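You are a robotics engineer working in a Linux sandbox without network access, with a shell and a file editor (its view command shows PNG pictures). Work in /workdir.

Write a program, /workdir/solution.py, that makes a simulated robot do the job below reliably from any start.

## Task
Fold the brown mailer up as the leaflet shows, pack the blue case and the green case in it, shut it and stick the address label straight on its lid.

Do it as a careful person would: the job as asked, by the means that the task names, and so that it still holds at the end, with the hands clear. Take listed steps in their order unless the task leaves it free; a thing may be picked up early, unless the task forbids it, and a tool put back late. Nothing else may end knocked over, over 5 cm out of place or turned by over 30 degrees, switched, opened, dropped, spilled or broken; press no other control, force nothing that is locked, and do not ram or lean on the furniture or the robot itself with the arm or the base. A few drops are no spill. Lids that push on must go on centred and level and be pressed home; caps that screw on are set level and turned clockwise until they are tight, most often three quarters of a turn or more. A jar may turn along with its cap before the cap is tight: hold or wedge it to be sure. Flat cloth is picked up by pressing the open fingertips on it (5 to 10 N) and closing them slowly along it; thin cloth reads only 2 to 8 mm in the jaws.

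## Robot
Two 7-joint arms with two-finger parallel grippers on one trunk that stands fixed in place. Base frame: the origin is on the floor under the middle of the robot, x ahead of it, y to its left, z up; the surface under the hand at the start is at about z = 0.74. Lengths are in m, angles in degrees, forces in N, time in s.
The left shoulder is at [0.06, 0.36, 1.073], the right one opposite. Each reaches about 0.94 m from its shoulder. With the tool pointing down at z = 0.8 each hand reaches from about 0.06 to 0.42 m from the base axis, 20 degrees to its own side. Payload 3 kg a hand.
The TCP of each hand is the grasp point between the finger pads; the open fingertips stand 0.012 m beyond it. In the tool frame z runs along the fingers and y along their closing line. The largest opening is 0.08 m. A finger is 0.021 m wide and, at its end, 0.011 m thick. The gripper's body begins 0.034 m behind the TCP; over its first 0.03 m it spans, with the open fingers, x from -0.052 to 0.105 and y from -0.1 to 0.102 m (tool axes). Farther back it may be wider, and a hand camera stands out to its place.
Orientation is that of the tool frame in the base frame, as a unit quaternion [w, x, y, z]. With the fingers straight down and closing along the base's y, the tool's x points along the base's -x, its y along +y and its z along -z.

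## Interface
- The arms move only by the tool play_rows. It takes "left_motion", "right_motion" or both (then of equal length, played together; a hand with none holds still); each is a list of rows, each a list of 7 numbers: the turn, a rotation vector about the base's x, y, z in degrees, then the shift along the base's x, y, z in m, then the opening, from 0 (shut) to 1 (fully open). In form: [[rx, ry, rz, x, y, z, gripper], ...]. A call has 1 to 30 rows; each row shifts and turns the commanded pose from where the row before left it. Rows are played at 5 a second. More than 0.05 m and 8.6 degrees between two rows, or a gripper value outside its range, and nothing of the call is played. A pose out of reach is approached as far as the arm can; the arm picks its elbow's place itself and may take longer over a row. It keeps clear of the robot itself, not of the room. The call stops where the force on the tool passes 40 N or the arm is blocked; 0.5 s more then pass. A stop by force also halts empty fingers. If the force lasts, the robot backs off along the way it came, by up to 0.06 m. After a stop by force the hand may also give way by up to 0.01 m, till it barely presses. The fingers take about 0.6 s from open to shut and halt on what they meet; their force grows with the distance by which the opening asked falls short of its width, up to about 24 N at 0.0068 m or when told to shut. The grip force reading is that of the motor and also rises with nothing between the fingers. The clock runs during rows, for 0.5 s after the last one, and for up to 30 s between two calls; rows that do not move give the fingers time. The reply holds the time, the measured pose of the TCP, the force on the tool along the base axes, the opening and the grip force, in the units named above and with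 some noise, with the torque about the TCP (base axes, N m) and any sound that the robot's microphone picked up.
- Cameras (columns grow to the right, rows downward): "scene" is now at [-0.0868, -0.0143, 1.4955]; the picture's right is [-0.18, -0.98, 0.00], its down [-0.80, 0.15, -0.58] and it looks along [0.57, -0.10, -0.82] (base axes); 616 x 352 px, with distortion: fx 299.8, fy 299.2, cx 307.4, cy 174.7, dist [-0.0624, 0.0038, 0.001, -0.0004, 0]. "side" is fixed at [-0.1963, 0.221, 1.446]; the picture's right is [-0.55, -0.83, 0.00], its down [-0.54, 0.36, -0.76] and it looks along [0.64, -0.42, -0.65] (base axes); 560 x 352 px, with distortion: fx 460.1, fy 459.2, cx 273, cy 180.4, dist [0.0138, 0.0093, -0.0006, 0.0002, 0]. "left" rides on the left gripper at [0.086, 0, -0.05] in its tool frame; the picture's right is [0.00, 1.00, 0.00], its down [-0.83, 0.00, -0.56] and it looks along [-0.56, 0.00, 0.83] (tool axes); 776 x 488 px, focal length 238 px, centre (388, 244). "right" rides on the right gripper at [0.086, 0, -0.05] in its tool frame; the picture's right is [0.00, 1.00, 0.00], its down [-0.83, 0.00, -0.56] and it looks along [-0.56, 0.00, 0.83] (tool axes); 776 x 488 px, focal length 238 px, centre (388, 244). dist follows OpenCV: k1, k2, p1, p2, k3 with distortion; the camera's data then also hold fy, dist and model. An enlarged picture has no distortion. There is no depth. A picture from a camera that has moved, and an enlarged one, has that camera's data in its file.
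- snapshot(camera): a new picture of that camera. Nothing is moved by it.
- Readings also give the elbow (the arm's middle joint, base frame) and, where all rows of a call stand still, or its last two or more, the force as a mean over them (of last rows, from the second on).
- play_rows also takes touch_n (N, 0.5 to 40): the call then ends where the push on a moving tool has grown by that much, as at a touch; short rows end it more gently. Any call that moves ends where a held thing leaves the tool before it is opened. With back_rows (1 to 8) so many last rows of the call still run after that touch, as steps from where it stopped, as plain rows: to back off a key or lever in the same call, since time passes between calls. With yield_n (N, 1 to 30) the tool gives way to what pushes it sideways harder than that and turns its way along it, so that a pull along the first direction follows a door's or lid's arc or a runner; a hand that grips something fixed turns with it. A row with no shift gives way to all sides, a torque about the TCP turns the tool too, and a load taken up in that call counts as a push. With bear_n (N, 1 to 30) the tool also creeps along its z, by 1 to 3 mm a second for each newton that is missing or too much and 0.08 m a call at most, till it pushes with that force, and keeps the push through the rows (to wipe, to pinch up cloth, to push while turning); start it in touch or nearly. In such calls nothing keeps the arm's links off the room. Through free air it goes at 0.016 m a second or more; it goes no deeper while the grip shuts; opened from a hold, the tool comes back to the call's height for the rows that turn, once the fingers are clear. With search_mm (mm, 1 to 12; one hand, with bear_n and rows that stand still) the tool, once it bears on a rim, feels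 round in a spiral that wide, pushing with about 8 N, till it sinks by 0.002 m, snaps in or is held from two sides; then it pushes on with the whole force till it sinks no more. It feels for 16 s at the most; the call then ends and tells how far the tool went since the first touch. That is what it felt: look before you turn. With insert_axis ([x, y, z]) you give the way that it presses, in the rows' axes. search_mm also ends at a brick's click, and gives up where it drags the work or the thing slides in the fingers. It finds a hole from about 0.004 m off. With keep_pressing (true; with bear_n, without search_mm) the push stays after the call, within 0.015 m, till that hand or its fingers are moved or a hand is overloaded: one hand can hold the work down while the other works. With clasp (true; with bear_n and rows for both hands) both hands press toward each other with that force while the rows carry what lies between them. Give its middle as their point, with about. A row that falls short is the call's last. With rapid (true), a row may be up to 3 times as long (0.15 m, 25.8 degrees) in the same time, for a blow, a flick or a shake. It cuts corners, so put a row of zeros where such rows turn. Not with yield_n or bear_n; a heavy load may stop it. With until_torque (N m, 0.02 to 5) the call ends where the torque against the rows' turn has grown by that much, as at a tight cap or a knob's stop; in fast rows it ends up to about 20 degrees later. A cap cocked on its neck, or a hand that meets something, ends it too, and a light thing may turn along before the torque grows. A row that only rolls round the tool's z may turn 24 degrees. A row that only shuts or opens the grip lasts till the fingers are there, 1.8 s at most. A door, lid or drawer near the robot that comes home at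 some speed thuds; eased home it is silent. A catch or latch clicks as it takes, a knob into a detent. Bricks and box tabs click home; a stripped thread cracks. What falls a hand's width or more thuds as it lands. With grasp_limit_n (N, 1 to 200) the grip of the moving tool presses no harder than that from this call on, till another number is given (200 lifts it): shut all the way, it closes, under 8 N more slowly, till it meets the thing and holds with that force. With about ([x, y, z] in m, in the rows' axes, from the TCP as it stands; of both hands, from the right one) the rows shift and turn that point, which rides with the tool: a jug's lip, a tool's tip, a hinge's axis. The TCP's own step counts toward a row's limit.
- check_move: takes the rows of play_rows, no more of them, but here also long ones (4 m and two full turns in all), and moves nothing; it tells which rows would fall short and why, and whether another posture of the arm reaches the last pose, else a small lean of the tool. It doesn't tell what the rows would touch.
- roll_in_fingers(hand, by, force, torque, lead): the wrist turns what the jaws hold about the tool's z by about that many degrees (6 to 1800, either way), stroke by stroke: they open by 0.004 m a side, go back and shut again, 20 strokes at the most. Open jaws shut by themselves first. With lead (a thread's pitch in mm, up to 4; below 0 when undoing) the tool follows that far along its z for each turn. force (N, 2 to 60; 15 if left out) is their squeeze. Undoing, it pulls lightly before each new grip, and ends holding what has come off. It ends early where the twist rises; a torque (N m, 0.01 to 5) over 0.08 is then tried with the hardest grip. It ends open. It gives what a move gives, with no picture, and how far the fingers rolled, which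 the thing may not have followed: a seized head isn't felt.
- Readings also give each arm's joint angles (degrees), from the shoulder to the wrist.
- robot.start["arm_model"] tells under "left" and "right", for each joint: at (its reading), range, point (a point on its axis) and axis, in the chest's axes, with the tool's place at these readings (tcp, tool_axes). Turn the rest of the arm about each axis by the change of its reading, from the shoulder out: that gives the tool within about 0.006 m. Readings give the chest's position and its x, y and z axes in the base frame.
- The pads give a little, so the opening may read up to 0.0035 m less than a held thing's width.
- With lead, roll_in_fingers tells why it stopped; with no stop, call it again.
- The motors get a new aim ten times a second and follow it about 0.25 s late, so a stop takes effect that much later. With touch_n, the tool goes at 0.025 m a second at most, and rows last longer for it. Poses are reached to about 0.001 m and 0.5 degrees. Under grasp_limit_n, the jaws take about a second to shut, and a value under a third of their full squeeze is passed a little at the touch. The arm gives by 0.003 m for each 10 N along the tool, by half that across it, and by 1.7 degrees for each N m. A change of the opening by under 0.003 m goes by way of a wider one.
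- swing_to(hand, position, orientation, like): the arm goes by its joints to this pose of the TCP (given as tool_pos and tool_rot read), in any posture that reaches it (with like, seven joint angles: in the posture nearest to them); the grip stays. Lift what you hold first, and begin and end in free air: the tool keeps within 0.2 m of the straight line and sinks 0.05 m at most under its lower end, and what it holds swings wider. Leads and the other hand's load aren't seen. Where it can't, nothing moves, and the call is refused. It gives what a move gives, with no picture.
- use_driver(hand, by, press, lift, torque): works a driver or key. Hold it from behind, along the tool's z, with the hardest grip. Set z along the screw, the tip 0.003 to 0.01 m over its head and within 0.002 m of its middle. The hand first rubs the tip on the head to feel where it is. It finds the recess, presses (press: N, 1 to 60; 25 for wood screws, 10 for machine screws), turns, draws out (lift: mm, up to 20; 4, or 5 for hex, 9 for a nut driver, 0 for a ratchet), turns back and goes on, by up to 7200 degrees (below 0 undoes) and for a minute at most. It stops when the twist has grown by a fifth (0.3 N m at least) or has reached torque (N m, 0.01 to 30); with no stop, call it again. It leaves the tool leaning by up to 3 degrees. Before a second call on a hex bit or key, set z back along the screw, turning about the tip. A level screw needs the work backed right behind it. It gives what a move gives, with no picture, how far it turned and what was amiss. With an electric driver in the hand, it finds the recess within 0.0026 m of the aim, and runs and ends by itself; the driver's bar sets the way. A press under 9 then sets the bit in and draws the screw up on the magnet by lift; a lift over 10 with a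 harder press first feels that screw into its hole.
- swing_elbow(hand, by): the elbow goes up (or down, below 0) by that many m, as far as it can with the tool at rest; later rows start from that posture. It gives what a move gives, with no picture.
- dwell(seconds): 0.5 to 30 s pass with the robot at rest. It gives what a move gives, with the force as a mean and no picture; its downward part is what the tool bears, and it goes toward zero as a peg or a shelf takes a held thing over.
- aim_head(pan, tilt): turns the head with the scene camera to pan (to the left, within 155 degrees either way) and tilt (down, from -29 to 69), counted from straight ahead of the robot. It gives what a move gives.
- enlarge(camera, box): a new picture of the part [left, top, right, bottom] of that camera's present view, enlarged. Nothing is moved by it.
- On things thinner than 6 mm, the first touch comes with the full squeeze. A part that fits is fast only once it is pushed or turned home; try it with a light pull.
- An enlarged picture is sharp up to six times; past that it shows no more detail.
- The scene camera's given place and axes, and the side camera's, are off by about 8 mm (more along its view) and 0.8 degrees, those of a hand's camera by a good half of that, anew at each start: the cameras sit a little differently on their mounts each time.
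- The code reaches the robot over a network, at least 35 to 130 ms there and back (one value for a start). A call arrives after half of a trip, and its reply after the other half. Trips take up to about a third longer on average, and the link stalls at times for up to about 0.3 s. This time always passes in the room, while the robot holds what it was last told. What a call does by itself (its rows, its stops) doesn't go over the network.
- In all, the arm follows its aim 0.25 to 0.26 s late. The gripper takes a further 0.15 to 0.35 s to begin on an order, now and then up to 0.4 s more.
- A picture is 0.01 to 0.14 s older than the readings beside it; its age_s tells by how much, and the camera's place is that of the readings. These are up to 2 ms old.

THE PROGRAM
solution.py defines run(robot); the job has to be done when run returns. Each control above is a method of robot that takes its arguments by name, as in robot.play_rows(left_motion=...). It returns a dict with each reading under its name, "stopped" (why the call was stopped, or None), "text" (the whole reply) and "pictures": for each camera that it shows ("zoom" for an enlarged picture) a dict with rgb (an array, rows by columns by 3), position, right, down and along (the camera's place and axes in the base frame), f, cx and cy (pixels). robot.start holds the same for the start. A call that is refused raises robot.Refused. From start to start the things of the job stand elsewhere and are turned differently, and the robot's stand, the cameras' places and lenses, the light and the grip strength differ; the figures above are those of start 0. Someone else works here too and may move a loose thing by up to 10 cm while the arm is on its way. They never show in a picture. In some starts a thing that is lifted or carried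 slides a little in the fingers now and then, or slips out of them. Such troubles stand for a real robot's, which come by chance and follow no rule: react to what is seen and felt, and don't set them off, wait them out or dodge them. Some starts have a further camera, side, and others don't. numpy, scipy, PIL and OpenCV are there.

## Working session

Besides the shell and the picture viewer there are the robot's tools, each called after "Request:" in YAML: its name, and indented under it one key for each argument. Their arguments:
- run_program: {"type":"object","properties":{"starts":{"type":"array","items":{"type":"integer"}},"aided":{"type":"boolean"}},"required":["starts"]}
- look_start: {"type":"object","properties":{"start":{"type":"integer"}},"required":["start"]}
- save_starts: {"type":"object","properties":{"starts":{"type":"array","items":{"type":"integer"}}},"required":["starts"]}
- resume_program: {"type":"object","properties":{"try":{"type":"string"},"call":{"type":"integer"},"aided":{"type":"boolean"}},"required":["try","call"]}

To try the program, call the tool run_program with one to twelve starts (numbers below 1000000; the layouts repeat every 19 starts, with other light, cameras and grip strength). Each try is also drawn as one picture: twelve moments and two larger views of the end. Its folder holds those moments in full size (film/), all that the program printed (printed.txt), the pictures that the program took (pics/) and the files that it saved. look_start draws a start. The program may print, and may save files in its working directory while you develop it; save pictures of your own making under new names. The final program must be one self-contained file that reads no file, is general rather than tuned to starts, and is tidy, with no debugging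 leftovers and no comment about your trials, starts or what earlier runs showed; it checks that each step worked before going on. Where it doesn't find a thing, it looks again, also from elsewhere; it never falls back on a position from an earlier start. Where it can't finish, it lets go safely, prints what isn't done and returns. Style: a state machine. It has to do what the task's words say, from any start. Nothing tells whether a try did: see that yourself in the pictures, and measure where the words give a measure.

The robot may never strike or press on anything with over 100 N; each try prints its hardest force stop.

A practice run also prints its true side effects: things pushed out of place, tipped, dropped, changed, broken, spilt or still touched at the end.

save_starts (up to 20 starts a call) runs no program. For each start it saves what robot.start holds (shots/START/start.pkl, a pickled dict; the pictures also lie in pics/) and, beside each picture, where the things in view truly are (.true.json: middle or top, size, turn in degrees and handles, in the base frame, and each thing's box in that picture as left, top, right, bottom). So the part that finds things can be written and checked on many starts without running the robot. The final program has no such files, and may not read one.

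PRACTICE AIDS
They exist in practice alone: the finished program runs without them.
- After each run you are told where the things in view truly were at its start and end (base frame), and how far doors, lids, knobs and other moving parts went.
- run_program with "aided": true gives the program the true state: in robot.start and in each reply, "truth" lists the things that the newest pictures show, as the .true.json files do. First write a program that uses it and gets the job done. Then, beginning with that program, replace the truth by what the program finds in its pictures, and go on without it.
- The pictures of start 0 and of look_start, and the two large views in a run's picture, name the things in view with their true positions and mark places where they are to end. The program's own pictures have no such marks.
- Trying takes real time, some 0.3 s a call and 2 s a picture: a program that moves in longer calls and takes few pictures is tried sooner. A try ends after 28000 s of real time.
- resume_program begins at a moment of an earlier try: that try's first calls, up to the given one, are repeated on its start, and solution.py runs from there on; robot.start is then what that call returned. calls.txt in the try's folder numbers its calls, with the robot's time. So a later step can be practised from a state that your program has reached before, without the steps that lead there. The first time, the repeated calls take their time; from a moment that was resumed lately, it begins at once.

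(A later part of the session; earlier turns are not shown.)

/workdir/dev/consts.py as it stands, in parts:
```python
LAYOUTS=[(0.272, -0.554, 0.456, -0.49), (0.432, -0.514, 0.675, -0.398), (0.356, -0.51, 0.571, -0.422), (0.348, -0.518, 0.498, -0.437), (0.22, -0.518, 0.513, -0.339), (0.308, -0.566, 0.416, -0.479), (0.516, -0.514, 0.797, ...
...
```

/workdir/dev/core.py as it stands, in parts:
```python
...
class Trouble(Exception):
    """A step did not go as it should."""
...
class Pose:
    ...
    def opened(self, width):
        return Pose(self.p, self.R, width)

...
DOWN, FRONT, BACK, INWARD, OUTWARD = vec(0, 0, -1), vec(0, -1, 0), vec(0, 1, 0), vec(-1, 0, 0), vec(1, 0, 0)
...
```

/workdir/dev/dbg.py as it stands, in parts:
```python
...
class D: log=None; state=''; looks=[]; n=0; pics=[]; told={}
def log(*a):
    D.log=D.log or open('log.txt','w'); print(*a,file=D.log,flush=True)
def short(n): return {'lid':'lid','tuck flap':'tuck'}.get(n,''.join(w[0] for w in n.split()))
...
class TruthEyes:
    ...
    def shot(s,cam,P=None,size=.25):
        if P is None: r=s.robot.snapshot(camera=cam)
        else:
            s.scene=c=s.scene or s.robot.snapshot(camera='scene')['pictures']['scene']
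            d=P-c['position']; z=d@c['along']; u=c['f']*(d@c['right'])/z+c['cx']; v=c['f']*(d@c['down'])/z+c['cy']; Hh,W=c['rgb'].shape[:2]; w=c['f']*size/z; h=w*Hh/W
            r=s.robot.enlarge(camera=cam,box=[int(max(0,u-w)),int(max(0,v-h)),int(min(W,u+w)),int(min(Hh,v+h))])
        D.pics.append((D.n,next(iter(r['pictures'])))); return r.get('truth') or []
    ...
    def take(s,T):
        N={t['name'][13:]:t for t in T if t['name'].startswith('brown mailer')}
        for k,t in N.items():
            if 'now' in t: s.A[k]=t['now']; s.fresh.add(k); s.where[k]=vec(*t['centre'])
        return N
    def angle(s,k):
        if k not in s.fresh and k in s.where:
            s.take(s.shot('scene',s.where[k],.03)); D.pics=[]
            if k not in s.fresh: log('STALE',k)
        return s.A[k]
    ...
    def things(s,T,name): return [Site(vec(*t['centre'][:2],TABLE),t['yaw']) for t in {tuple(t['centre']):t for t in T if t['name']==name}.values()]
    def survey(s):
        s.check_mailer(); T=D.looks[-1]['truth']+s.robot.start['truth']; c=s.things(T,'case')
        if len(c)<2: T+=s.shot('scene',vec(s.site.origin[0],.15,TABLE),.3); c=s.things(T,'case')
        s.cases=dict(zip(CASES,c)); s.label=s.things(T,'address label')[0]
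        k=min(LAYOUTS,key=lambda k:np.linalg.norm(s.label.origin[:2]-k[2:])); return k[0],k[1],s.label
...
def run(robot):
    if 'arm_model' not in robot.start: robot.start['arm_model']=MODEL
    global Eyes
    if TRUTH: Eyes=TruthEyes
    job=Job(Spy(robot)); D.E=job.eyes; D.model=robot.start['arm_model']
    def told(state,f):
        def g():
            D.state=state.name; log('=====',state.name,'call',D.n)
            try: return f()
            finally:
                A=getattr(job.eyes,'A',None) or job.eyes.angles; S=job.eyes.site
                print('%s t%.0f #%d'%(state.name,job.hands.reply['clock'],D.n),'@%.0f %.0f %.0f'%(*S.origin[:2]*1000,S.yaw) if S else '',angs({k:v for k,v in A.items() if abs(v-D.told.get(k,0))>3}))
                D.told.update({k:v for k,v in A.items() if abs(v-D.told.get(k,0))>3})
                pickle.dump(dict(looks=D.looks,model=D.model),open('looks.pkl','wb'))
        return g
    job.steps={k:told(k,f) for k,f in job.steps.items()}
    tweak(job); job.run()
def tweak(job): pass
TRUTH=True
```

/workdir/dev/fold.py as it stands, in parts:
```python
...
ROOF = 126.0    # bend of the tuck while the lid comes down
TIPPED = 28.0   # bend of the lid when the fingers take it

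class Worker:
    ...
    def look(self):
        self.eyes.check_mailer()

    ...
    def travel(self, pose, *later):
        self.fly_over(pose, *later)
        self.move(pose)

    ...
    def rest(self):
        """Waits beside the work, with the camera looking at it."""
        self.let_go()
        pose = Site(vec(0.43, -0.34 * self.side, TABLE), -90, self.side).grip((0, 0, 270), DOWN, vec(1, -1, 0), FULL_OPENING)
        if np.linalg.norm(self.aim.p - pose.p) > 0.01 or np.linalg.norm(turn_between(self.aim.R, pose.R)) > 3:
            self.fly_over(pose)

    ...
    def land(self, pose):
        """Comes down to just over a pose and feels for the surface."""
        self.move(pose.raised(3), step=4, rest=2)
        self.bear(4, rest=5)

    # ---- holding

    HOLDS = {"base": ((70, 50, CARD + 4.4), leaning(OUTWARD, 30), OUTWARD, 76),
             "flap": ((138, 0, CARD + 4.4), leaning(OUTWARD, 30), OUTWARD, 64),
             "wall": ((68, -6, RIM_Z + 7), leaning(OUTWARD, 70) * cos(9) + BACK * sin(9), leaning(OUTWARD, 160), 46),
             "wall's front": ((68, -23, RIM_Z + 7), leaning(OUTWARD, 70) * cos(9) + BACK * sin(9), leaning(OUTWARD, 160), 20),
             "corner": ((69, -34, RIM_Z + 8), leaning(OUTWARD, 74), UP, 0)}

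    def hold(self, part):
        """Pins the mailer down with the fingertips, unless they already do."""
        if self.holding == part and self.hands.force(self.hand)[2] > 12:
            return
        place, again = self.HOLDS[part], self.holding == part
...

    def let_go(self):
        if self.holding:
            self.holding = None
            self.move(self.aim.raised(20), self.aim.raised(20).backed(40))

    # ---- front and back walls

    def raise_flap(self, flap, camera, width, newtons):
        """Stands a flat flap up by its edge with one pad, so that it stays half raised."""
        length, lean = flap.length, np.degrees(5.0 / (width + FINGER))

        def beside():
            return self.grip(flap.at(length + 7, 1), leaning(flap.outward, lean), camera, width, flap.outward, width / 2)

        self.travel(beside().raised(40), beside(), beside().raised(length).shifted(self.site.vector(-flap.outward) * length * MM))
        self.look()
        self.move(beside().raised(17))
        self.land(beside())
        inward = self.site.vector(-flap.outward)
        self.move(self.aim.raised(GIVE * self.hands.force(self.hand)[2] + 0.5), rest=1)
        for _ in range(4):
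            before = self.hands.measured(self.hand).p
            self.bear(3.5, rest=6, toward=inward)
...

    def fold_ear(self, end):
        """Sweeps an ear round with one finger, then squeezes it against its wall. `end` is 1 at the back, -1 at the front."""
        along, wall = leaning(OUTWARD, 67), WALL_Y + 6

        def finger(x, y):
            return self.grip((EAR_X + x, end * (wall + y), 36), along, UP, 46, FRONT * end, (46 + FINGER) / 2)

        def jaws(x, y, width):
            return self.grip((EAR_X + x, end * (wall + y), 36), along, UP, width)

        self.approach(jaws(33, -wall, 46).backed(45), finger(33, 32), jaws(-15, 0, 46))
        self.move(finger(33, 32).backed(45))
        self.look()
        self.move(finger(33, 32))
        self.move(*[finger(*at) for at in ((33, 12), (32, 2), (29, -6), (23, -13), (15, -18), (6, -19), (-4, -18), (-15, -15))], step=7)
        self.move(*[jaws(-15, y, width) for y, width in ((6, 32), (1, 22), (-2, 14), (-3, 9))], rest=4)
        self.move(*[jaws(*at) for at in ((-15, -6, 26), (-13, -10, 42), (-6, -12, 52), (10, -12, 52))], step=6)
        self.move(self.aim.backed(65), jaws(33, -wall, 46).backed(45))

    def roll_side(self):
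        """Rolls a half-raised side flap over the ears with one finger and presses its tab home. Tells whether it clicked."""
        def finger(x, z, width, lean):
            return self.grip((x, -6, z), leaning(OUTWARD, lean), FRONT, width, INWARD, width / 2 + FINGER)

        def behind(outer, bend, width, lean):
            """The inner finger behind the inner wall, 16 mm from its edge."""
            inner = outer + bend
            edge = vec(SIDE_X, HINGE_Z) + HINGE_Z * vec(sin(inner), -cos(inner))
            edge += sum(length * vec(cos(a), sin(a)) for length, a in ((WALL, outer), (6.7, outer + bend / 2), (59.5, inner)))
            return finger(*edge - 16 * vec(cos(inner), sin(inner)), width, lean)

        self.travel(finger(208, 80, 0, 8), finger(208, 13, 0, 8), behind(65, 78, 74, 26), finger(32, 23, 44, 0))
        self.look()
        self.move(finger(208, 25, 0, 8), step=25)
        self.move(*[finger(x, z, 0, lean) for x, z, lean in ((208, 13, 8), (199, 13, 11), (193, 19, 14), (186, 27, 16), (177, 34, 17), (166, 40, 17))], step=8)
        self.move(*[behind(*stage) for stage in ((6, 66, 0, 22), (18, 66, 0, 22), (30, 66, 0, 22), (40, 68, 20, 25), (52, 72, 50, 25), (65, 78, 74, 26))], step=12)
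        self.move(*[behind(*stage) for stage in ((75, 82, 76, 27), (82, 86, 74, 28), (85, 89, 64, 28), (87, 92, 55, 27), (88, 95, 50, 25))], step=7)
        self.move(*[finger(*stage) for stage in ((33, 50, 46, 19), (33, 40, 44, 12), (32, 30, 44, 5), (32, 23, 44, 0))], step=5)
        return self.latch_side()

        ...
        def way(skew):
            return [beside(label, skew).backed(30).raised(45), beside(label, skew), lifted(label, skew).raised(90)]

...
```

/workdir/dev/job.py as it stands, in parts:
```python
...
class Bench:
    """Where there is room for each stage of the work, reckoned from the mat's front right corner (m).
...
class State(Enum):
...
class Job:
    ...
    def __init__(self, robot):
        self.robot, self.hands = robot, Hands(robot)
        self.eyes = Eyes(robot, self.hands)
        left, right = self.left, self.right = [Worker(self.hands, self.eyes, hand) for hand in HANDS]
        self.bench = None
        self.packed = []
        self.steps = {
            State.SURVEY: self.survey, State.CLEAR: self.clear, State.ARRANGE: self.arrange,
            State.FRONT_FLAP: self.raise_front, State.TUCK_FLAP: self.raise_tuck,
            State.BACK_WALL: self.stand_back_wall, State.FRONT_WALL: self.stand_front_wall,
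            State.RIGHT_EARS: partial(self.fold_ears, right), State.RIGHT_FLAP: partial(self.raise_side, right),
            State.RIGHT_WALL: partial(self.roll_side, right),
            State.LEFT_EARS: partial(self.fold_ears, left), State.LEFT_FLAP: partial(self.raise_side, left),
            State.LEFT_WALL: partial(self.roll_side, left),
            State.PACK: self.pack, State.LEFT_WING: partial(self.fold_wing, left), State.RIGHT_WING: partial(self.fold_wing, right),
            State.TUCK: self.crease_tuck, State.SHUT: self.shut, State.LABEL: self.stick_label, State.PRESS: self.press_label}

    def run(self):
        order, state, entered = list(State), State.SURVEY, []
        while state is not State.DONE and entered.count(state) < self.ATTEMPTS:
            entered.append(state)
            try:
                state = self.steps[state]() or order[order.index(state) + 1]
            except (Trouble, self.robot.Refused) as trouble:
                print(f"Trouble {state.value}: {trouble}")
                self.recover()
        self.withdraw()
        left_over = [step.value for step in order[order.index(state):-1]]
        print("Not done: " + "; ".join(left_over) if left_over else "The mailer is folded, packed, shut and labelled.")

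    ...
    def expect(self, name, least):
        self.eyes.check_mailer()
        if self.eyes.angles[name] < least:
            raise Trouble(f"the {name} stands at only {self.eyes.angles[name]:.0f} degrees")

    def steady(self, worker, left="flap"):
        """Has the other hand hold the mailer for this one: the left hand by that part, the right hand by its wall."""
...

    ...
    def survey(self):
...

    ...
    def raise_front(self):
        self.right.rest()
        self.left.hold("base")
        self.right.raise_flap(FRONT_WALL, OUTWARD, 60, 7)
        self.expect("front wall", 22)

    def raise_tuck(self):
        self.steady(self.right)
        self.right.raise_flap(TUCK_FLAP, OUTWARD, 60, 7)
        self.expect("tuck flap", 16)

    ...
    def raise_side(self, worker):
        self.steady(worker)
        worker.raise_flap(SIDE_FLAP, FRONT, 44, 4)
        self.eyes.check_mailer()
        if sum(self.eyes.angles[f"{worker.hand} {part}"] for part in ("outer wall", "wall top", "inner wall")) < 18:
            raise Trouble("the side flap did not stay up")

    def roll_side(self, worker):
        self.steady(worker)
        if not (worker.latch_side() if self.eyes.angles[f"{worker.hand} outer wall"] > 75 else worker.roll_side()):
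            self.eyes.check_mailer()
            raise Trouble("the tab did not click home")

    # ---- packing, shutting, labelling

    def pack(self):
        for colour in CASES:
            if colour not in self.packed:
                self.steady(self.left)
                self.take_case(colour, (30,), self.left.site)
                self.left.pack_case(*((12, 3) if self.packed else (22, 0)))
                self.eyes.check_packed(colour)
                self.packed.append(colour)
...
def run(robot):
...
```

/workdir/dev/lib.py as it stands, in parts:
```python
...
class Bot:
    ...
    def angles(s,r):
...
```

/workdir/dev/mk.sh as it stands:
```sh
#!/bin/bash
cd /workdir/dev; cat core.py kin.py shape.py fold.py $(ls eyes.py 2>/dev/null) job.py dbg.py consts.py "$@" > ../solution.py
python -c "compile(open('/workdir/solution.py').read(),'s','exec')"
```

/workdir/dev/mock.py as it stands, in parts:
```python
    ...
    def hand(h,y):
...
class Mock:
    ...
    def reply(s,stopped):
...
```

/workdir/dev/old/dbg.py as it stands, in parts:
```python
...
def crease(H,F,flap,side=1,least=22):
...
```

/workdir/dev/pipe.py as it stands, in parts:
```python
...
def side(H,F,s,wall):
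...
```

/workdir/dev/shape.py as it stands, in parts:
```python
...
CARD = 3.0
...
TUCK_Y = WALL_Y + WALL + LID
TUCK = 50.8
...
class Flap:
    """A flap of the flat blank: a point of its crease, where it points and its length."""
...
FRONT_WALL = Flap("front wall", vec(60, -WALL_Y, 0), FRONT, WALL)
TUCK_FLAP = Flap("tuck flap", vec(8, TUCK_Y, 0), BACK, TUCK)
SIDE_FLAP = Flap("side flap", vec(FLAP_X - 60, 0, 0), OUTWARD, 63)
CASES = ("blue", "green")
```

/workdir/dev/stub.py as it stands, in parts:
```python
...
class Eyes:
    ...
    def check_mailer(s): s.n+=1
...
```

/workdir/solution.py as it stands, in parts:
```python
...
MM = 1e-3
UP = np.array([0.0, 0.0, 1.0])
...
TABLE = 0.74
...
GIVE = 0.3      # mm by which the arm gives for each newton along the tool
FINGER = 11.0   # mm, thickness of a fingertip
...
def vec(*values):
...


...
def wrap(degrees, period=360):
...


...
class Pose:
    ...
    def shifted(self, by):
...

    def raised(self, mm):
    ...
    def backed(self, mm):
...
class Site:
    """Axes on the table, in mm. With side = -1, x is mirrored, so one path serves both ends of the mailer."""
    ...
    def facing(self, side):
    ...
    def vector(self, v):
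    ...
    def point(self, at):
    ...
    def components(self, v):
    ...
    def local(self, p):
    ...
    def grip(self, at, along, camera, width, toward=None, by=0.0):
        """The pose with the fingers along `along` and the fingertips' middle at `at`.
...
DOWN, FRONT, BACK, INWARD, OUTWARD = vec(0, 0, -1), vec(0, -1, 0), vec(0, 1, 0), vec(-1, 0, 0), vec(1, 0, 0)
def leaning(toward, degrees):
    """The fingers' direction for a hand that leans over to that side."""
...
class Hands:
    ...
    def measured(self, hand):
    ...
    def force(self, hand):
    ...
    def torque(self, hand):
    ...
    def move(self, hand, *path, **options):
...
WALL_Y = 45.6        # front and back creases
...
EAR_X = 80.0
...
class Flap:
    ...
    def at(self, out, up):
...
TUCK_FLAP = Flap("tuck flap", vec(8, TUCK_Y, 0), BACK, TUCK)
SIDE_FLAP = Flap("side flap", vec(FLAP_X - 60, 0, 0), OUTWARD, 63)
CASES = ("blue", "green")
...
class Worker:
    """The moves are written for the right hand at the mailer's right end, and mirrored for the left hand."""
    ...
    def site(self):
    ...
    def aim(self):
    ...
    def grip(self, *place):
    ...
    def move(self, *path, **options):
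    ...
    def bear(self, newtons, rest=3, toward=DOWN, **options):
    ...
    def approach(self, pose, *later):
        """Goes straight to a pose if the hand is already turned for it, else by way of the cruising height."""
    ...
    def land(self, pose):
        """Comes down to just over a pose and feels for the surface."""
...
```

```bash
cd /workdir/dev; python - <<'E'
s=open('job.py').read()
s=s.replace('''    def run(self):
        order, state, entered = list(State), State.SURVEY, []''','''    def run(self, state=State.SURVEY):
        order, entered = list(State), []''')
open('job.py','w').write(s)
s=open('dbg.py').read()
s=s.replace("if len(c)<2: T+=","if len(c)<2 or not s.things(T,'address label'): T+=s.shot('scene')+")
s=s.replace("s.cases=dict(zip(CASES,c)); s.label=s.things(T,'address label')[0]","s.cases=dict(zip(CASES,c)); s.label=(s.things(T,'address label') or s.things(s.shot('scene',vec(s.site.origin[0]+.05,-.43,.8),.25),'address label') or [Site(vec(*LAYOUTS[D.layout][2:],TABLE),-90)])[0]")
s=s.replace("    tweak(job); job.run()\ndef tweak(job): pass","""    first=tweak(job)
    if first is not False: job.run(*[first] if first else [])
def tweak(job): pass
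def begin(job,layout,**holding):
    D.layout=layout; job.bench=Bench(*job.eyes.survey()); job.hands.arms['right'].wall=job.bench.wall
    for h,part in holding.items(): getattr(job,h).holding=part
def peek(w,tag,keys,cam=None,P=None):
    E=w.eyes; T=E.shot(cam or w.hand,P,.05); D.pics=[]; N=E.take(T); S=w.site; H=w.hands; b=N.get('')
    print('%s #%d'%(tag,D.n),S.local(H.measured(w.hand).p),'F',S.components(H.force(w.hand)),'w%.1f'%w.width,' '.join('%s=%s'%(short(k),N[k]['now']) for k in N if short(k) in keys.split()),'box %s %d t%d'%(S.local(vec(*b['centre']))[:2].round().astype(int),wrap(b['yaw']-S.yaw),b['tilt']) if b else '')""")
open('dbg.py','w').write(s)
E
cat > e40.py <<'E'
def feel(w,flap,kind,P,camera,width,travel=True):
    L=flap.length; lean=np.degrees(5.0/(width+FINGER))
    def beside():
        if kind=='pad': return w.grip(flap.at(L+7,1),leaning(flap.outward,lean),camera,width,flap.outward,width/2)
        return w.grip(flap.at(L+4+8.75,0),leaning(flap.outward,-1.5),flap.outward,width)
    inward=w.site.vector(-flap.outward)
    w.approach(beside().raised(60),beside(),beside().raised(L).shifted(inward*L*MM))
    w.move(beside().raised(17)); w.land(beside())
    w.move(w.aim.raised(GIVE*w.hands.force(w.hand)[2]+.5),rest=1)
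    for _ in range(4):
        b=w.hands.measured(w.hand).p; w.bear(3.5,rest=6,toward=inward)
        if (w.hands.measured(w.hand).p-b)@inward<1.2*MM: break
    w.bear(4); w.bear(P,rest=4,toward=inward); return inward
def rise(w,inward,P,Rf,hs,h0=0):
    s=w.aim; feed=lambda h:Rf-np.sqrt(Rf*Rf-h*h)
    w.move(*[s.raised(h-h0).shifted(inward*(feed(h)-feed(h0))*MM) for h in hs],bear_n=P,insert_axis=inward.tolist())
HS=[.5,1.3,2.4,3.8,5.5,7.7,10,12,14,17,20.5,23.6,26.6,29.6]
def off(w,inward): w.move(w.aim.shifted(-inward*.02),step=10); w.move(w.aim.raised(30))
def latch(w):
    def jaws(x,z,width): return w.grip((x,-6,z),DOWN,FRONT,width)
    h=w.hand[0]; K='%sow %swt %siw'%(h,h,h); n=len(w.hands.heard); ok=lambda:'click' in w.hands.heard[n:]
    w.move(*[jaws(x,23,width) for x,width in((68,38),(72,31),(75,24),(78,17),(79,13),(80,0))],rest=1); peek(w,'shut',K)
    for lim in(3,6,1.5):
        if ok(): break
        w.move(w.aim,rest=4,grasp_limit_n=lim); peek(w,'limit %s gf %s'%(lim,w.hands.reply[w.hand+'_gripper_force']),K)
        w.bear(6,rest=8); peek(w,'bear6',K); w.bear(15,rest=6); peek(w,'bear15 %s'%ok(),K)
        if not ok(): w.bear(25,rest=6); peek(w,'bear25 %s'%ok(),K)
        w.move(jaws(80,23,15),rest=2,grasp_limit_n=200)
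        if not ok(): w.move(jaws(80,23,0),rest=2)
    w.move(jaws(80,23,15),jaws(76,23,36),rest=1); w.move(jaws(66,30,60),jaws(62,55,70),jaws(62,80,70),step=10); return ok()
Worker.latch_side=latch
def tweak(job):
    t=job.hands.reply['clock']; L,R=job.left,job.right
    if t>600:
        begin(job,0,right='wall'); K='low lwt liw'
        i=feel(L,SIDE_FLAP,'pad',4,FRONT,44); peek(L,'A0',K); rise(L,i,4,63,HS); peek(L,'A as is',K); off(L,i)
        i=feel(L,SIDE_FLAP,'pad',4,FRONT,44); rise(L,i,4,110,HS[:7]); peek(L,'B10',K); rise(L,i,4,110,HS[7:10],10); peek(L,'B17',K); rise(L,i,4,110,HS[10:12],17); peek(L,'B24',K); rise(L,i,4,110,HS[12:],23.6); peek(L,'B30',K); off(L,i)
        i=feel(L,SIDE_FLAP,'pad',4,FRONT,44); rise(L,i,4,110,HS); peek(L,'C natural',K); off(L,i)
        i=feel(L,SIDE_FLAP,'pad',5,FRONT,44); rise(L,i,5,110,HS); peek(L,'D P5',K); off(L,i)
        i=feel(L,SIDE_FLAP,'side',4,FRONT,40); peek(L,'F0',K); rise(L,i,4,110,HS); peek(L,'F side',K); rise(L,i,4,110,[33,36,39,42,45,48],29.6); peek(L,'F48',K)
        s=L.aim
        for k in (10,20,30,40):
            L.move(s.shifted(i*k*MM).raised(k/4),step=5); peek(L,'F in %d'%k,K)
        L.move(s.shifted(-i*.01).raised(30)); peek(L,'F end',K)
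        return False
    if t>300:
        begin(job,16,left='flap'); along,wall=leaning(OUTWARD,67),WALL_Y+6; end=-1; K='fw rfe'
        def finger(x,y): return R.grip((EAR_X+x,end*(wall+y),36),along,UP,46,FRONT*end,(46+FINGER)/2)
        def jaws(x,y,width): return R.grip((EAR_X+x,end*(wall+y),36),along,UP,width)
        R.approach(jaws(33,-wall,46).backed(45),finger(33,32),jaws(-15,0,46)); R.move(finger(33,32).backed(45)); R.move(finger(33,32))
        for at in((33,12),(32,2),(30.5,-2),(29,-6),(26,-9.5),(23,-13),(19,-15.5),(15,-18),(6,-19)):
            R.move(finger(*at),step=7); peek(R,str(at),K,'scene',R.site.point((70,-45,20))); print('    holder',L.site.facing(1).components(job.hands.force('left')),job.hands.torque('left')[2])
        return False
    begin(job,8,left='flap'); K='bw lid tuck'
    i=feel(R,TUCK_FLAP,'pad',4,OUTWARD,60); rise(R,i,4,170,HS); peek(R,'T30',K);  rise(R,i,4,170,[33,36,39,42,45],29.6); peek(R,'T45',K)
    s=R.aim
    for k in (6,12,20,30,40):
        R.move(s.shifted(i*k*MM).raised(k/10),step=4); peek(R,'T in %d'%k,K)
    R.move(s.shifted(-i*.01).raised(30)); peek(R,'T end',K)
    return False
E
./mk.sh e40.py; cat consts.py | cut -c1-300; python - <<'E'
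import ast,sys
src=open('/workdir/solution.py').read()
g={}; exec(compile(src,'s','exec'),g); print('ok',g['LAYOUTS'][0])
E
```

```text
LAYOUTS=[(0.272, -0.554, 0.456, -0.49), (0.432, -0.514, 0.675, -0.398), (0.356, -0.51, 0.571, -0.422), (0.348, -0.518, 0.498, -0.437), (0.22, -0.518, 0.513, -0.339), (0.308, -0.566, 0.416, -0.479), (0.516, -0.514, 0.797, -0.39), (0.376, -0.57, 0.434, -0.477), (0.412, -0.586, 0.65, -0.473), (0.264, -
MODEL={'left': {'at': [20.43, -3.72, 5.09, 125.94, 0.39, 57.77, 25.32], 'range': [[-164.0, 164.0], [-99.0, 99.0], [-164.0, 164.0], [6.0, 174.0], [-164.0, 164.0], [-33.0, 179.0], [-209.0, 119.0]], 'point': [[0.06, 0.36, 0.0], [0.06, 0.36, 0.0], [0.0408, 0.3672, 0.3153], [0.1151, 0.3317, 0.3207], [0.4
ok (0.272, -0.554, 0.456, -0.49)
```

Request:
resume_program:
  try: "059_start0"
  call: 540
  aided: true

```text
start 0: the program crashed; ended at 695 s after 7 calls; force stops 8, the hardest at 40 N; side effects: none; picture: runs/060_start0/film.png
truly, at the start (base frame, m): brown mailer middle [0.468, -0.281, 0.742], turned 6.0 degrees; case middle [0.357, 0.013, 0.748], turned -111.0 degrees; brown mailer inside top [0.467, -0.277, 0.743], turned 6.0 degrees; case middle [0.529, 0.172, 0.748], turned -144.0 degrees; address label middle [0.456, -0.49, 0.815], turned -77.0 degrees; label feeder middle [0.505, -0.479, 0.777], turned -77.0 degrees; brown mailer left front ear middle [0.377, -0.365, 0.742], turned to -0.0 degrees (shut 90.0, open 0.0); brown mailer front wall middle [0.476, -0.355, 0.742], turned to -0.0 degrees (shut 90.0, open 0.0); brown mailer tuck flap middle [0.443, -0.066, 0.742], turned to 0.0 degrees (shut 90.0, open 0.0); brown mailer left outer wall middle [0.356, -0.294, 0.742], turned to -0.0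 degrees (shut 90.0, open 0.0); brown mailer lid middle [0.451, -0.135, 0.742], turned to -0.0 degrees (shut 90.0, open 0.0); brown mailer right lid wing middle [0.543, -0.125, 0.742], turned to -0.0 degrees (shut 90.0, open 0.0); brown mailer left wall top middle [0.324, -0.297, 0.742], turned to -0.0 degrees (shut 90.0, open 0.0); brown mailer left inner wall middle [0.292, -0.301, 0.742], turned to -0.0 degrees (shut 90.0, open 0.0); brown mailer right front ear middle [0.575, -0.342, 0.742], turned to -0.0 degrees (shut 90.0, open 0.0); brown mailer left back ear middle [0.361, -0.22, 0.742], turned to 0.0 degrees (shut 90.0, open 0.0)
truly, at the end (base frame, m): brown mailer middle [0.354, -0.073, 0.742], turned -40.0 degrees; case middle [0.56, 0.201, 0.748], turned -90.0 degrees; brown mailer inside top [0.357, -0.07, 0.743], turned -40.0 degrees; case middle [0.65, 0.201, 0.748], turned -90.0 degrees; address label middle [0.456, -0.49, 0.815], turned -77.0 degrees; brown mailer right outer wall middle [0.441, -0.145, 0.742], turned to 0.0 degrees (shut 90.0, open 0.0); brown mailer right wall top middle [0.466, -0.165, 0.742], turned to 0.8 degrees (shut 90.0, open 0.0); brown mailer right front ear middle [0.384, -0.192, 0.742], turned to 0.1 degrees (shut 90.0, open 0.0); brown mailer right inner wall middle [0.49, -0.185, 0.742], turned to 0.0 degrees (shut 90.0, open 0.0); brown mailer right back ear middle [0.477, -0.08, 0.742], turned to 0.2 degrees (shut 90.0, open 0.0); brown mailer front wall middle [0.307, -0.13, 0.742], turned to 0.1 degrees (shut 90.0, open 0.0); brown mailer left inner wall middle [0.218, 0.04, 0.741], turned to -0.1 degrees (shut 90.0, open 0.0); brown mailer left wall top middle [0.243, 0.02, 0.742], turned to -0.1 degrees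 (shut 90.0, open 0.0); brown mailer back wall middle [0.402, -0.015, 0.742], turned to -0.0 degrees (shut 90.0, open 0.0); brown mailer left outer wall middle [0.267, -0.001, 0.742], turned to 0.0 degrees (shut 90.0, open 0.0); brown mailer right lid wing middle [0.519, -0.019, 0.742], turned to 0.2 degrees (shut 90.0, open 0.0)
truly, parts that move: brown mailer left front ear turns from 90 (shut) to 0 (open) degrees: -0 at the start, -0 to -0 on the way, 0 at the end; brown mailer front wall turns from 90 (shut) to 0 (open) degrees: -0 at the start, -0 to -0 on the way, -0 at the end; brown mailer tuck flap turns from 90 (shut) to 0 (open) degrees: 0 at the start, 0 to 0 on the way, 0 at the end; brown mailer left outer wall turns from 90 (shut) to 0 (open) degrees: -0 at the start, -0 to -0 on the way, -0 at the end; brown mailer lid turns from 90 (shut) to 0 (open) degrees: -0 at the start, -0 to -0 on the way, -0 at the end; brown mailer right lid wing turns from 90 (shut) to 0 (open) degrees: -0 at the start, -0 to -0 on the way, -0 at the end; brown mailer left wall top turns from 90 (shut) to 0 (open) degrees: -0 at the start, -0 to -0 on the way, -0 at the end; brown mailer left inner wall turns from 90 (shut) to 0 (open) degrees: -0 at the start, -0 to -0 on the way, -0 at the end
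Traceback (most recent call last):
  File "solution.py", line 1269, in run
    first=tweak(job)
  File "solution.py", line 1316, in tweak
    i=feel(L,SIDE_FLAP,'pad',4,FRONT,44); peek(L,'A0',K); rise(L,i,4,63,HS); peek(L,'A as is',K); off(L,i)
  File "solution.py", line 1287, in feel
    w.approach(beside().raised(60),beside(),beside().raised(L).shifted(inward*L*MM))
    ~~~~~~~~~~^^^^^^^^^^^^^^^^^^^^^^^^^^^^^^^^^^^^^^^^^^^^^^^^^^^^^^^^^^^^^^^^^^^^^^
  File "solution.py", line 461, in approach
    self.travel(pose, *later)
    ~~~~~~~~~~~^^^^^^^^^^^^^^
  File "solution.py", line 454, in travel
    self.move(pose)
    ~~~~~~~~~^^^^^^
  File "solution.py", line 431, in move
    self.hands.move(self.hand, *path, **options)
    ~~~~~~~~~~~~~~~^^^^^^^^^^^^^^^^^^^^^^^^^^^^^
  File "solution.py", line 202, in move
    self.move_both({hand: path}, **options)
    ~~~~~~~~~~~~~~^^^^^^^^^^^^^^^^^^^^^^^^^
  File "solution.py", line 199, in move_both
    raise Trouble(f"the {' and '.join(paths)} hand was stopped: {stopped}")
<run_path>.Trouble: the left hand was stopped: out of reach
```

Request:
resume_program:
  try: "059_start16"
  call: 248
  aided: true

```text
start 16: the program ran to its end; ended at 337 s after 28 calls; force stops 0; side effects: order box right front ear is still touched; order box left back ear is still touched; order box left side is still touched; picture: runs/061_start16/film.png
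truly, at the start (base frame, m): brown mailer middle [0.612, -0.153, 0.742], turned -59.0 degrees; case middle [0.623, 0.162, 0.748], turned -140.0 degrees; brown mailer inside top [0.615, -0.151, 0.743], turned -59.0 degrees; case middle [0.512, 0.279, 0.748], turned 19.0 degrees; address label middle [0.496, -0.402, 0.815], turned -59.0 degrees; label feeder middle [0.539, -0.377, 0.777], turned -59.0 degrees; brown mailer right front ear middle [0.601, -0.276, 0.742], turned to -0.0 degrees (shut 90.0, open 0.0); brown mailer front wall middle [0.548, -0.191, 0.742], turned to -0.0 degrees (shut 90.0, open 0.0); brown mailer right outer wall middle [0.67, -0.249, 0.742], turned to -0.0 degrees (shut 90.0, open 0.0); brown mailer right wall top middle [0.687, -0.277, 0.742], turned to -0.0 degrees (shut 90.0, open 0.0); brown mailer left lid wing middle [0.689, 0.003, 0.742], turned to -0.0 degrees (shut 90.0, open 0.0); brown mailer right inner wall middle [0.703, -0.303, 0.742], turned to -0.0 degrees (shut 90.0, open 0.0); guide pin middle [0.54, 0.365, 0.792], turned -90.0 degrees; brown mailer left back ear middle [0.622, -0.03, 0.742], turned to 0.0 degrees (shut 90.0, open 0.0); brown mailer left inner wall middle [0.52, -0.002, 0.742], turned to -0.0 degrees (shut 90.0, open 0.0); small black plate middle [0.655, 0.375, 0.76], turned -90.0 degrees
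truly, at the end (base frame, m): brown mailer middle [0.48, 0.06, 0.744], turned -88.0 degrees; case middle [0.708, 0.231, 0.748], turned -90.0 degrees; brown mailer inside top [0.484, 0.061, 0.745], turned -88.0 degrees; case middle [0.618, 0.236, 0.748], turned 91.0 degrees; address label middle [0.496, -0.402, 0.815], turned -59.0 degrees; brown mailer left outer wall middle [0.476, 0.173, 0.741], turned to 1.7 degrees (shut 90.0, open 0.0); brown mailer right front ear middle [0.456, -0.034, 0.772], turned to 44.0 degrees (shut 90.0, open 0.0); brown mailer left wall top middle [0.475, 0.205, 0.741], turned to 0.8 degrees (shut 90.0, open 0.0); brown mailer left front ear middle [0.429, 0.158, 0.769], turned to -20.3 degrees (shut 90.0, open 0.0); brown mailer left inner wall middle [0.474, 0.237, 0.742], turned to 0.2 degrees (shut 90.0, open 0.0); brown mailer left back ear middle [0.55, 0.162, 0.742], turned to 1.7 degrees (shut 90.0, open 0.0); brown mailer right outer wall middle [0.484, -0.052, 0.744], turned to -6.5 degrees (shut 90.0, open 0.0); brown mailer right wall top middle [0.486, -0.084, 0.742], turned to 2.9 degrees (shut 90.0, open 0.0); brown mailer right inner wall middle [0.487, -0.116, 0.741], turned to 1.8 degrees (shut 90.0, open 0.0); brown mailer front wall middle [0.44, 0.06, 0.772], turned to 99.7 degrees (shut 90.0, open 0.0); brown mailer back wall middle [0.555, 0.063, 0.744], turned to 0.0 degrees (shut 90.0, open 0.0)
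truly, parts that move: brown mailer right front ear turns from 90 (shut) to 0 (open) degrees: -0 at the start, -0 to -0 on the way, -0 at the end; brown mailer front wall turns from 90 (shut) to 0 (open) degrees: -0 at the start, -0 to -0 on the way, -0 at the end; brown mailer right outer wall turns from 90 (shut) to 0 (open) degrees: -0 at the start, -0 to -0 on the way, 0 at the end; brown mailer right wall top turns from 90 (shut) to 0 (open) degrees: -0 at the start, -0 to -0 on the way, -0 at the end; brown mailer left lid wing turns from 90 (shut) to 0 (open) degrees: -0 at the start, -0 to -0 on the way, -0 at the end; brown mailer right inner wall turns from 90 (shut) to 0 (open) degrees: -0 at the start, -0 to -0 on the way, -0 at the end; brown mailer left back ear turns from 90 (shut) to 0 (open) degrees: 0 at the start, 0 to 0 on the way, 0 at the end; brown mailer left inner wall turns from 90 (shut) to 0 (open) degrees: -0 at the start, -0 to -0 on the way, -0 at the end
(33, 12) #12 [124.  -92.   42.5] F [ 0.5 -0.3  0.1] w46.5 rfe=-6.0 fw=82.4 box [ 0 -1] 0 t0
    holder [ 1.4 -3.  23.5] 0.23
(32, 2) #14 [122.5 -81.5  41.6] F [-0.5 -1.  -0.1] w46.4 rfe=1.7 fw=90.2 box [ 0 -1] 0 t0
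    holder [ 0.5 -1.8 23.1] 0.22
(30.5, -2) #16 [121.7 -77.9  42.1] F [ 0.7 -0.8  0.5] w46.4 rfe=7.0 fw=92.2 box [ 0 -1] 0 t0
    holder [ 0.  -2.  24.2] 0.18
(29, -6) #18 [119.6 -73.6  39.8] F [ 1.1 -0.7  0.5] w46.4 rfe=11.9 fw=94.5 box [ 0 -1] 0 t0
    holder [ 0.5 -1.4 22.6] 0.22
(26, -9.5) #20 [117.4 -72.   40.9] F [ 2.2 -1.8 -0.3] w46.2 rfe=16.5 fw=96.7 box [ 0 -1] 0 t0
    holder [ 0.5 -2.8 24.6] 0.21
(23, -13) #22 [114.  -66.1  41.4] F [ 2.4 -0.8  0.8] w46.2 rfe=23.3 fw=99.5 box [ 0 -1] 0 t1
    holder [ 1.2 -2.2 21.9] 0.19
(19, -15.5) #24 [111.8 -63.2  41.7] F [ 4.4 -0.4  2. ] w46.2 rfe=30.0 fw=101.4 box [ 0 -1] 0 t1
    holder [ 0.8 -1.3 23.2] 0.15
(15, -18) #26 [110.1 -60.7  41.1] F [ 9.1 -0.8  2.5] w45.9 rfe=35.7 fw=101.7 box [ 0 -1] 0 t2
    holder [ 0.1 -1.4 23.3] 0.12
(6, -19) #28 [103.9 -57.8  42.7] F [15.7 -1.8  7.3] w46.0 rfe=44.0 fw=99.7 box [-3  0] 0 t2
    holder [-6.9 -0.3 22. ] 0.04
```

Request:
resume_program:
  try: "059_start8"
  call: 132
  aided: true

```text
start 8: the program ran to its end; ended at 187 s after 30 calls; force stops 0; side effects: order box left roll is still touched; order box left inner is still touched; picture: runs/062_start8/film.png
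truly, at the start (base frame, m): brown mailer middle [0.528, -0.121, 0.741], turned -104.0 degrees; case middle [0.734, 0.2, 0.748], turned 80.0 degrees; brown mailer inside top [0.532, -0.122, 0.743], turned -104.0 degrees; case middle [0.669, 0.064, 0.748], turned -111.0 degrees; address label middle [0.65, -0.473, 0.815], turned -63.0 degrees; brown mailer left inner wall middle [0.571, 0.051, 0.741], turned to -0.0 degrees (shut 90.0, open 0.0); guide pin middle [0.54, 0.315, 0.792], turned -90.0 degrees; brown mailer left wall top middle [0.563, 0.02, 0.741], turned to -0.0 degrees (shut 90.0, open 0.0); small black plate middle [0.655, 0.325, 0.76], turned -90.0 degrees; guide pin middle [0.49, 0.315, 0.792], turned -90.0 degrees; brown mailer left outer wall middle [0.555, -0.011, 0.741], turned to -0.0 degrees (shut 90.0, open 0.0); brown mailer left back ear middle [0.623, -0.042, 0.741], turned to 0.0 degrees (shut 90.0, open 0.0); pin block middle [0.515, 0.315, 0.752], turned -90.0 degrees; brown mailer right inner wall middle [0.486, -0.292, 0.741], turned to -0.0 degrees (shut 90.0, open 0.0); brown mailer right wall top middle [0.494, -0.261, 0.741], turned to -0.0 degrees (shut 90.0, open 0.0); brown mailer right back ear middle [0.575, -0.235, 0.741], turned to 0.0 degrees (shut 90.0, open 0.0)
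truly, at the end (base frame, m): brown mailer middle [0.468, -0.101, 0.742], turned -87.0 degrees; case middle [0.692, 0.167, 0.748], turned 90.0 degrees; brown mailer inside top [0.472, -0.101, 0.743], turned -87.0 degrees; case middle [0.602, 0.17, 0.748], turned -90.0 degrees; address label middle [0.65, -0.473, 0.815], turned -63.0 degrees; brown mailer left wall top middle [0.461, 0.044, 0.741], turned to -1.0 degrees (shut 90.0, open 0.0); brown mailer left inner wall middle [0.46, 0.075, 0.741], turned to 1.1 degrees (shut 90.0, open 0.0); brown mailer left outer wall middle [0.463, 0.011, 0.742], turned to -0.0 degrees (shut 90.0, open 0.0); brown mailer left back ear middle [0.536, 0.002, 0.742], turned to 1.3 degrees (shut 90.0, open 0.0); brown mailer tuck flap middle [0.684, -0.091, 0.742], turned to -0.1 degrees (shut 90.0, open 0.0); brown mailer left front ear middle [0.395, -0.005, 0.757], turned to 1.2 degrees (shut 90.0, open 0.0); brown mailer lid middle [0.615, -0.094, 0.742], turned to -0.4 degrees (shut 90.0, open 0.0); brown mailer right lid wing middle [0.619, -0.187, 0.742], turned to 0.0 degrees (shut 90.0, open 0.0); brown mailer left lid wing middle [0.61, -0.002, 0.742], turned to 1.3 degrees (shut 90.0, open 0.0); brown mailer back wall middle [0.542, -0.098, 0.742], turned to 0.3 degrees (shut 90.0, open 0.0); brown mailer front wall middle [0.399, -0.104, 0.758], turned to 34.5 degrees (shut 90.0, open 0.0)
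truly, parts that move: brown mailer left inner wall turns from 90 (shut) to 0 (open) degrees: -0 at the start, -0 to -0 on the way, -0 at the end; brown mailer left wall top turns from 90 (shut) to 0 (open) degrees: -0 at the start, -0 to 0.1 on the way, 0.1 at the end; brown mailer left outer wall turns from 90 (shut) to 0 (open) degrees: -0 at the start, -0 to -0 on the way, -0 at the end; brown mailer left back ear turns from 90 (shut) to 0 (open) degrees: 0 at the start, 0 to 0 on the way, 0 at the end; brown mailer right inner wall turns from 90 (shut) to 0 (open) degrees: -0 at the start, -0 to -0 on the way, 0 at the end; brown mailer right wall top turns from 90 (shut) to 0 (open) degrees: -0 at the start, -0 to -0 on the way, 0 at the end; brown mailer right back ear turns from 90 (shut) to 0 (open) degrees: 0 at the start, 0 to 0 on the way, -0 at the end; brown mailer right outer wall turns from 90 (shut) to 0 (open) degrees: -0 at the start, -0 to -0 on the way, -0 at the end
T30 #16 [  8.  210.7  40.9] F [ 1.7  2.4 -0.4] w60.6 tuck=0.9 lid=4.4 bw=4.6 box [ 0 -1] 0 t0
T45 #18 [  9.  207.2  56.2] F [1.3 2.3 0.4] w60.5 tuck=2.0 lid=6.7 bw=7.0 box [ 0 -1] 0 t1
T in 6 #20 [  9.8 204.7  60. ] F [2.  8.8 1.8] w60.9 tuck=3.3 lid=7.9 bw=6.9 box [ 0 -3] -1 t0
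T in 12 #22 [ 11.4 200.1  63.4] F [ 4.  11.6  3. ] w61.7 tuck=7.8 lid=11.3 bw=4.3 box [ 0 -4] -1 t0
T in 20 #24 [  7.5 187.2  59.1] F [-0.3 -0.8  0. ] w60.0 tuck=-0.1 lid=-0.4 bw=0.3 box [ 0 -6] -2 t0
T in 30 #26 [  6.9 176.3  61.2] F [ 0.1 -0.5 -0.6] w60.0 tuck=-0.1 lid=-0.4 bw=0.3 box [ 0 -6] -2 t0
T in 40 #28 [  6.9 165.   61.4] F [ 0.1 -0.2 -0.7] w60.0 lid=-0.4 tuck=-0.1 bw=0.3 box [ 0 -6] -2 t0
T end #30 [  7.1 218.3  86.5] F [ 0.2 -0.1  0.2] w60.0 tuck=-0.1 lid=-0.4 bw=0.3 box [ 0 -5] -1 t0
```

```bash
cd /workdir
cd dev; python - <<'E'
s=open('fold.py').read()
s=s.replace('''             "flap": ((138, 0, CARD + 4.4), leaning(OUTWARD, 30), OUTWARD, 64),
''','''             "lid": ((58, 147, CARD + 4.4), leaning(OUTWARD, 30), OUTWARD, 56),
             "flap": ((138, 0, CARD + 4.4), leaning(OUTWARD, 30), OUTWARD, 68),
''')
s=s.replace('''    def let_go(self):
        if self.holding:
            self.holding = None
            self.move(self.aim.raised(20), self.aim.raised(20).backed(40))
''','''    def hold_back_wall(self):
        """Pinches the end of the back wall and keeps it upright."""
        if self.holding == "back wall":
            return
        self.let_go()
        self.travel(self.at_ear(1, 50, 6, 56).backed(20), self.at_ear(1, -15, -6, 0))
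        self.look()
        self.move(self.at_ear(1, 50, 6, 56), self.at_ear(1, -15, 4, 56), step=15)
        self.holding = "back wall"
        self.move(*[self.at_ear(1, -15, y, width) for y, width in ((0, 34), (-4, 20), (-6, 10), (-6.5, 0))], rest=2)

    def let_go(self):
        part, self.holding = self.holding, None
        if part == "back wall":
            self.move(self.aim.opened(36), rest=1)
            self.move(self.aim.backed(90))
        elif part:
            self.move(self.aim.raised(20), self.aim.raised(20).backed(40))
''')
a=s.index('    def raise_flap('); b=s.index('        self.travel(beside().raised(40)')
s=s[:a]+'''    def raise_flap(self, flap, newtons, pad):
        """Stands a flat flap up by its edge, so that it stays half raised; with one `pad`, or else with the shut fingers' side."""
        length, along_y = flap.length, flap.outward[1] != 0

        def beside():
            if pad:
                return self.grip(flap.at(length + 7, 1), leaning(flap.outward, 4), OUTWARD if along_y else FRONT, 60, flap.outward, 30)
            return self.grip(flap.at(length + 15, 0), leaning(flap.outward, -1), FRONT if along_y else OUTWARD, 0)

'''+s[b:]
a=s.index('    def fold_ear('); b=s.index('    def roll_side(')
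s=s[:a]+'''    def at_ear(self, end, x, y, width, inner=False):
        """The jaws, or the `inner` finger, that far outside an ear's crease. `end` is 1 at the back, -1 at the front."""
        return self.grip((EAR_X + x, end * (WALL_Y + 6 + y), 36), leaning(OUTWARD, 67), UP, width, FRONT * end, inner * (width + FINGER) / 2)

    def fold_ear(self, end):
        """Sweeps an ear round with one finger, then squeezes it against its wall."""
        jaws, finger = partial(self.at_ear, end), partial(self.at_ear, end, width=46, inner=True)
        self.approach(jaws(33, -WALL_Y, 46).backed(45), finger(33, 32), jaws(-15, 0, 46))
        self.move(finger(33, 32).backed(45))
        self.look()
        self.move(finger(33, 32))
        self.move(*[finger(*at) for at in SWEEP], step=7)
        self.move(*[jaws(-15, y, width) for y, width in ((6, 32), (1, 22), (-2, 14), (-3, 9))], rest=4)
        self.move(*[jaws(*at) for at in ((-15, -6, 26), (-13, -10, 42), (-6, -12, 52), (10, -12, 52))], step=6)
        self.move(self.aim.backed(65))

    def nudge_front_wall(self):
        """Pushes the front wall upright from the side; it comes back only part of the way."""
        jaws = partial(self.at_ear, -1)
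        self.approach(jaws(-10, 40, 0).backed(80), jaws(-10, 6, 0))
        self.move(jaws(-10, 40, 0))
        self.move(jaws(-10, 20, 0), jaws(-10, 6, 0), jaws(-10, 22, 0), step=4)
        self.move(jaws(-10, 40, 0), jaws(-10, 40, 0).backed(80))

'''+s[b:]
s=s.replace('''TIPPED = 28.0 ''','''SWEEP = ((33, 12), (33, 2), (32, -8), (30, -16), (26, -22), (20, -24), (13, -23), (5, -20), (-4, -18), (-15, -15))
TIPPED = 28.0 ''')
a=s.index('        self.travel(finger(208, 80, 0, 8)'); b=s.index('        self.move(*[behind(*stage) for stage in ((75, 82')
s=s[:a]+'''        upright = behind(65, 78, 74, 26)
        if self.eyes.angles[f"{self.hand} outer wall"] > 30:
            self.travel(upright.raised(40), upright, finger(32, 23, 44, 0))
            self.look()
            self.move(behind(65, 78, 74, 26), step=15)
        else:
            self.travel(finger(208, 80, 0, 8), finger(208, 13, 0, 8), upright, finger(32, 23, 44, 0))
            self.look()
            self.move(finger(208, 25, 0, 8), step=25)
            self.move(*[finger(x, z, 0, lean) for x, z, lean in ((208, 13, 8), (199, 13, 11), (193, 19, 14), (186, 27, 16), (177, 34, 17), (166, 40, 17))], step=8)
            self.move(*[behind(*stage) for stage in ((6, 66, 0, 22), (18, 66, 0, 22), (30, 66, 0, 22), (40, 68, 20, 25), (52, 72, 50, 25), (65, 78, 74, 26))], step=12)
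'''+s[b:]
open('fold.py','w').write(s)
s=open('shape.py').read()
s=s.replace('''TUCK_FLAP = Flap("tuck flap", vec(8, TUCK_Y, 0), BACK, TUCK)''','''TUCK_FLAP = Flap("tuck flap", vec(8, TUCK_Y, 0), BACK, TUCK)
TUCK_LEFT = Flap("tuck flap", vec(-30, TUCK_Y, 0), BACK, TUCK)
TUCK_RIGHT = Flap("tuck flap", vec(35, TUCK_Y, 0), BACK, TUCK)''')
open('shape.py','w').write(s)
s=open('job.py').read()
s=s.replace("self.right.raise_flap(FRONT_WALL, OUTWARD, 60, 7)","self.right.raise_flap(FRONT_WALL, 7, pad=True)")
s=s.replace('''        self.steady(self.right)
        self.right.raise_flap(TUCK_FLAP, OUTWARD, 60, 7)
''','''        if self.attempt % 2:
            self.steady(self.right)
            self.right.raise_flap(TUCK_LEFT, 7, pad=False)
        else:
            self.right.rest()
            self.left.hold("lid")
            self.right.raise_flap(TUCK_RIGHT, 7, pad=True)
''')
s=s.replace("worker.raise_flap(SIDE_FLAP, FRONT, 44, 4)","worker.raise_flap(SIDE_FLAP, 4 + (self.attempt > 2), pad=self.attempt % 2 == 0)")
s=s.replace("            entered.append(state)\n","            entered.append(state)\n            self.attempt = entered.count(state)\n")
s=s.replace("        self.packed = []\n","        self.packed = []\n        self.attempt = 0\n")
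a=s.index('    def roll_side(self, worker)'); b=s.index('    # ---- packing')
s=s[:a]+'''    def roll_side(self, worker):
        """The first side locks both walls by their ears, so these have to be upright then."""
        if worker is self.right:
            self.left.hold_back_wall()
            worker.nudge_front_wall()
            self.expect("front wall", 78)
        else:
            self.steady(worker)
        if not worker.roll_side():
            self.eyes.check_mailer()
            raise Trouble("the tab did not click home")
        if worker is self.right:
            worker.nudge_front_wall()

'''+s[b:]
open('job.py','w').write(s)
s=open('dbg.py').read()
s=s.replace("    print('%s #%d'%(tag,D.n)","    log('  PEEK %s #%d'%(tag,D.n)")
open('dbg.py','w').write(s)
E
cat > e41.py <<'E'
old_latch=Worker.latch_side
def latch(w):
    def jaws(x,z,width): return w.grip((x,-6,z),DOWN,FRONT,width)
    h=w.hand[0]; K='%sow %swt %siw fw bw'%(h,h,h); n=len(w.hands.heard); ok=lambda:'click' in w.hands.heard[n:]
    pk=lambda t:peek(w,t,K,'scene',w.site.point((60,0,45)))
    w.move(*[jaws(x,23,width) for x,width in((68,38),(72,31),(75,24),(78,17),(79,13),(80,0))],rest=1); pk('shut')
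    for lim in(3,6):
        if ok(): break
        w.move(w.aim,rest=4,grasp_limit_n=lim); w.move(jaws(80,18,0),step=2); pk('limit %s gf %s'%(lim,w.hands.reply[w.hand+'_gripper_force']))
        w.bear(10,rest=6); w.bear(18,rest=5); pk('bear18 %s'%ok())
        if not ok(): w.bear(27,rest=6); pk('bear27 %s'%ok())
        w.move(w.aim.opened(15),rest=2,grasp_limit_n=200); w.move(jaws(80,23,15))
        if not ok(): w.move(jaws(80,23,0),rest=2)
    print('  new latch',ok(),lim)
    if not ok(): return old_latch(w)
    w.move(jaws(76,23,36),rest=1); w.move(jaws(66,30,60),jaws(62,55,70),jaws(62,80,70),step=10); return ok()
Worker.latch_side=latch
_chk=TruthEyes.check_mailer
def chk(s):
    _chk(s)
    if D.state in('RIGHT_WALL','LEFT_WALL','PACK','SHUT') and sys._getframe(1).f_code.co_name!='look':
        for k in('front wall','back wall'): s.angle(k)
TruthEyes.check_mailer=chk
E
./mk.sh e41.py; cat smoke.py; sed -n 1,200p stub.py | grep -n "raise_flap\|latch\|attempt\|argv"
```

```text
"""runs the built solution.py against a kinematic fake whose truth never changes; then calls every step once"""
import sys,os,json,runpy
src=open('/workdir/dev/stub.py').read(); exec(src[:src.index('class Eyes:')].replace('sys.argv','[]'))
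k=8; G.v=[]; r=R(k); T=things(k); r.start['truth']=T
import cv2
def pic(c): return dict(truth=T,pictures={c:r.start['pictures'].get(c,r.start['pictures']['scene'])},text='',stopped=None)
r.snapshot=lambda camera:pic(camera); r.enlarge=lambda camera,box:pic('zoom'); r.dwell=lambda seconds:r.out(); r.aim_head=lambda **k:r.out()
os.makedirs('/tmp/smoke',exist_ok=True); os.chdir('/tmp/smoke')
g={}; exec(compile(open('/workdir/solution.py').read(),'solution.py','exec'),g)
def run(job):
    for st,f in job.steps.items():
        try: f()
        except g['Trouble'] as e: print('  trouble',e)
    job.recover(); job.withdraw()
g['Job'].run=run; g['run'](r)
31:        c=caller(); s.s['text']='click' if 'latch_side' in c else ''
52:V=tuple(sys.argv[2].split(',')) if len(sys.argv)>2 else ()
91:    for s in p.imap(one,eval(sys.argv[1])): print(s,flush=True)
```

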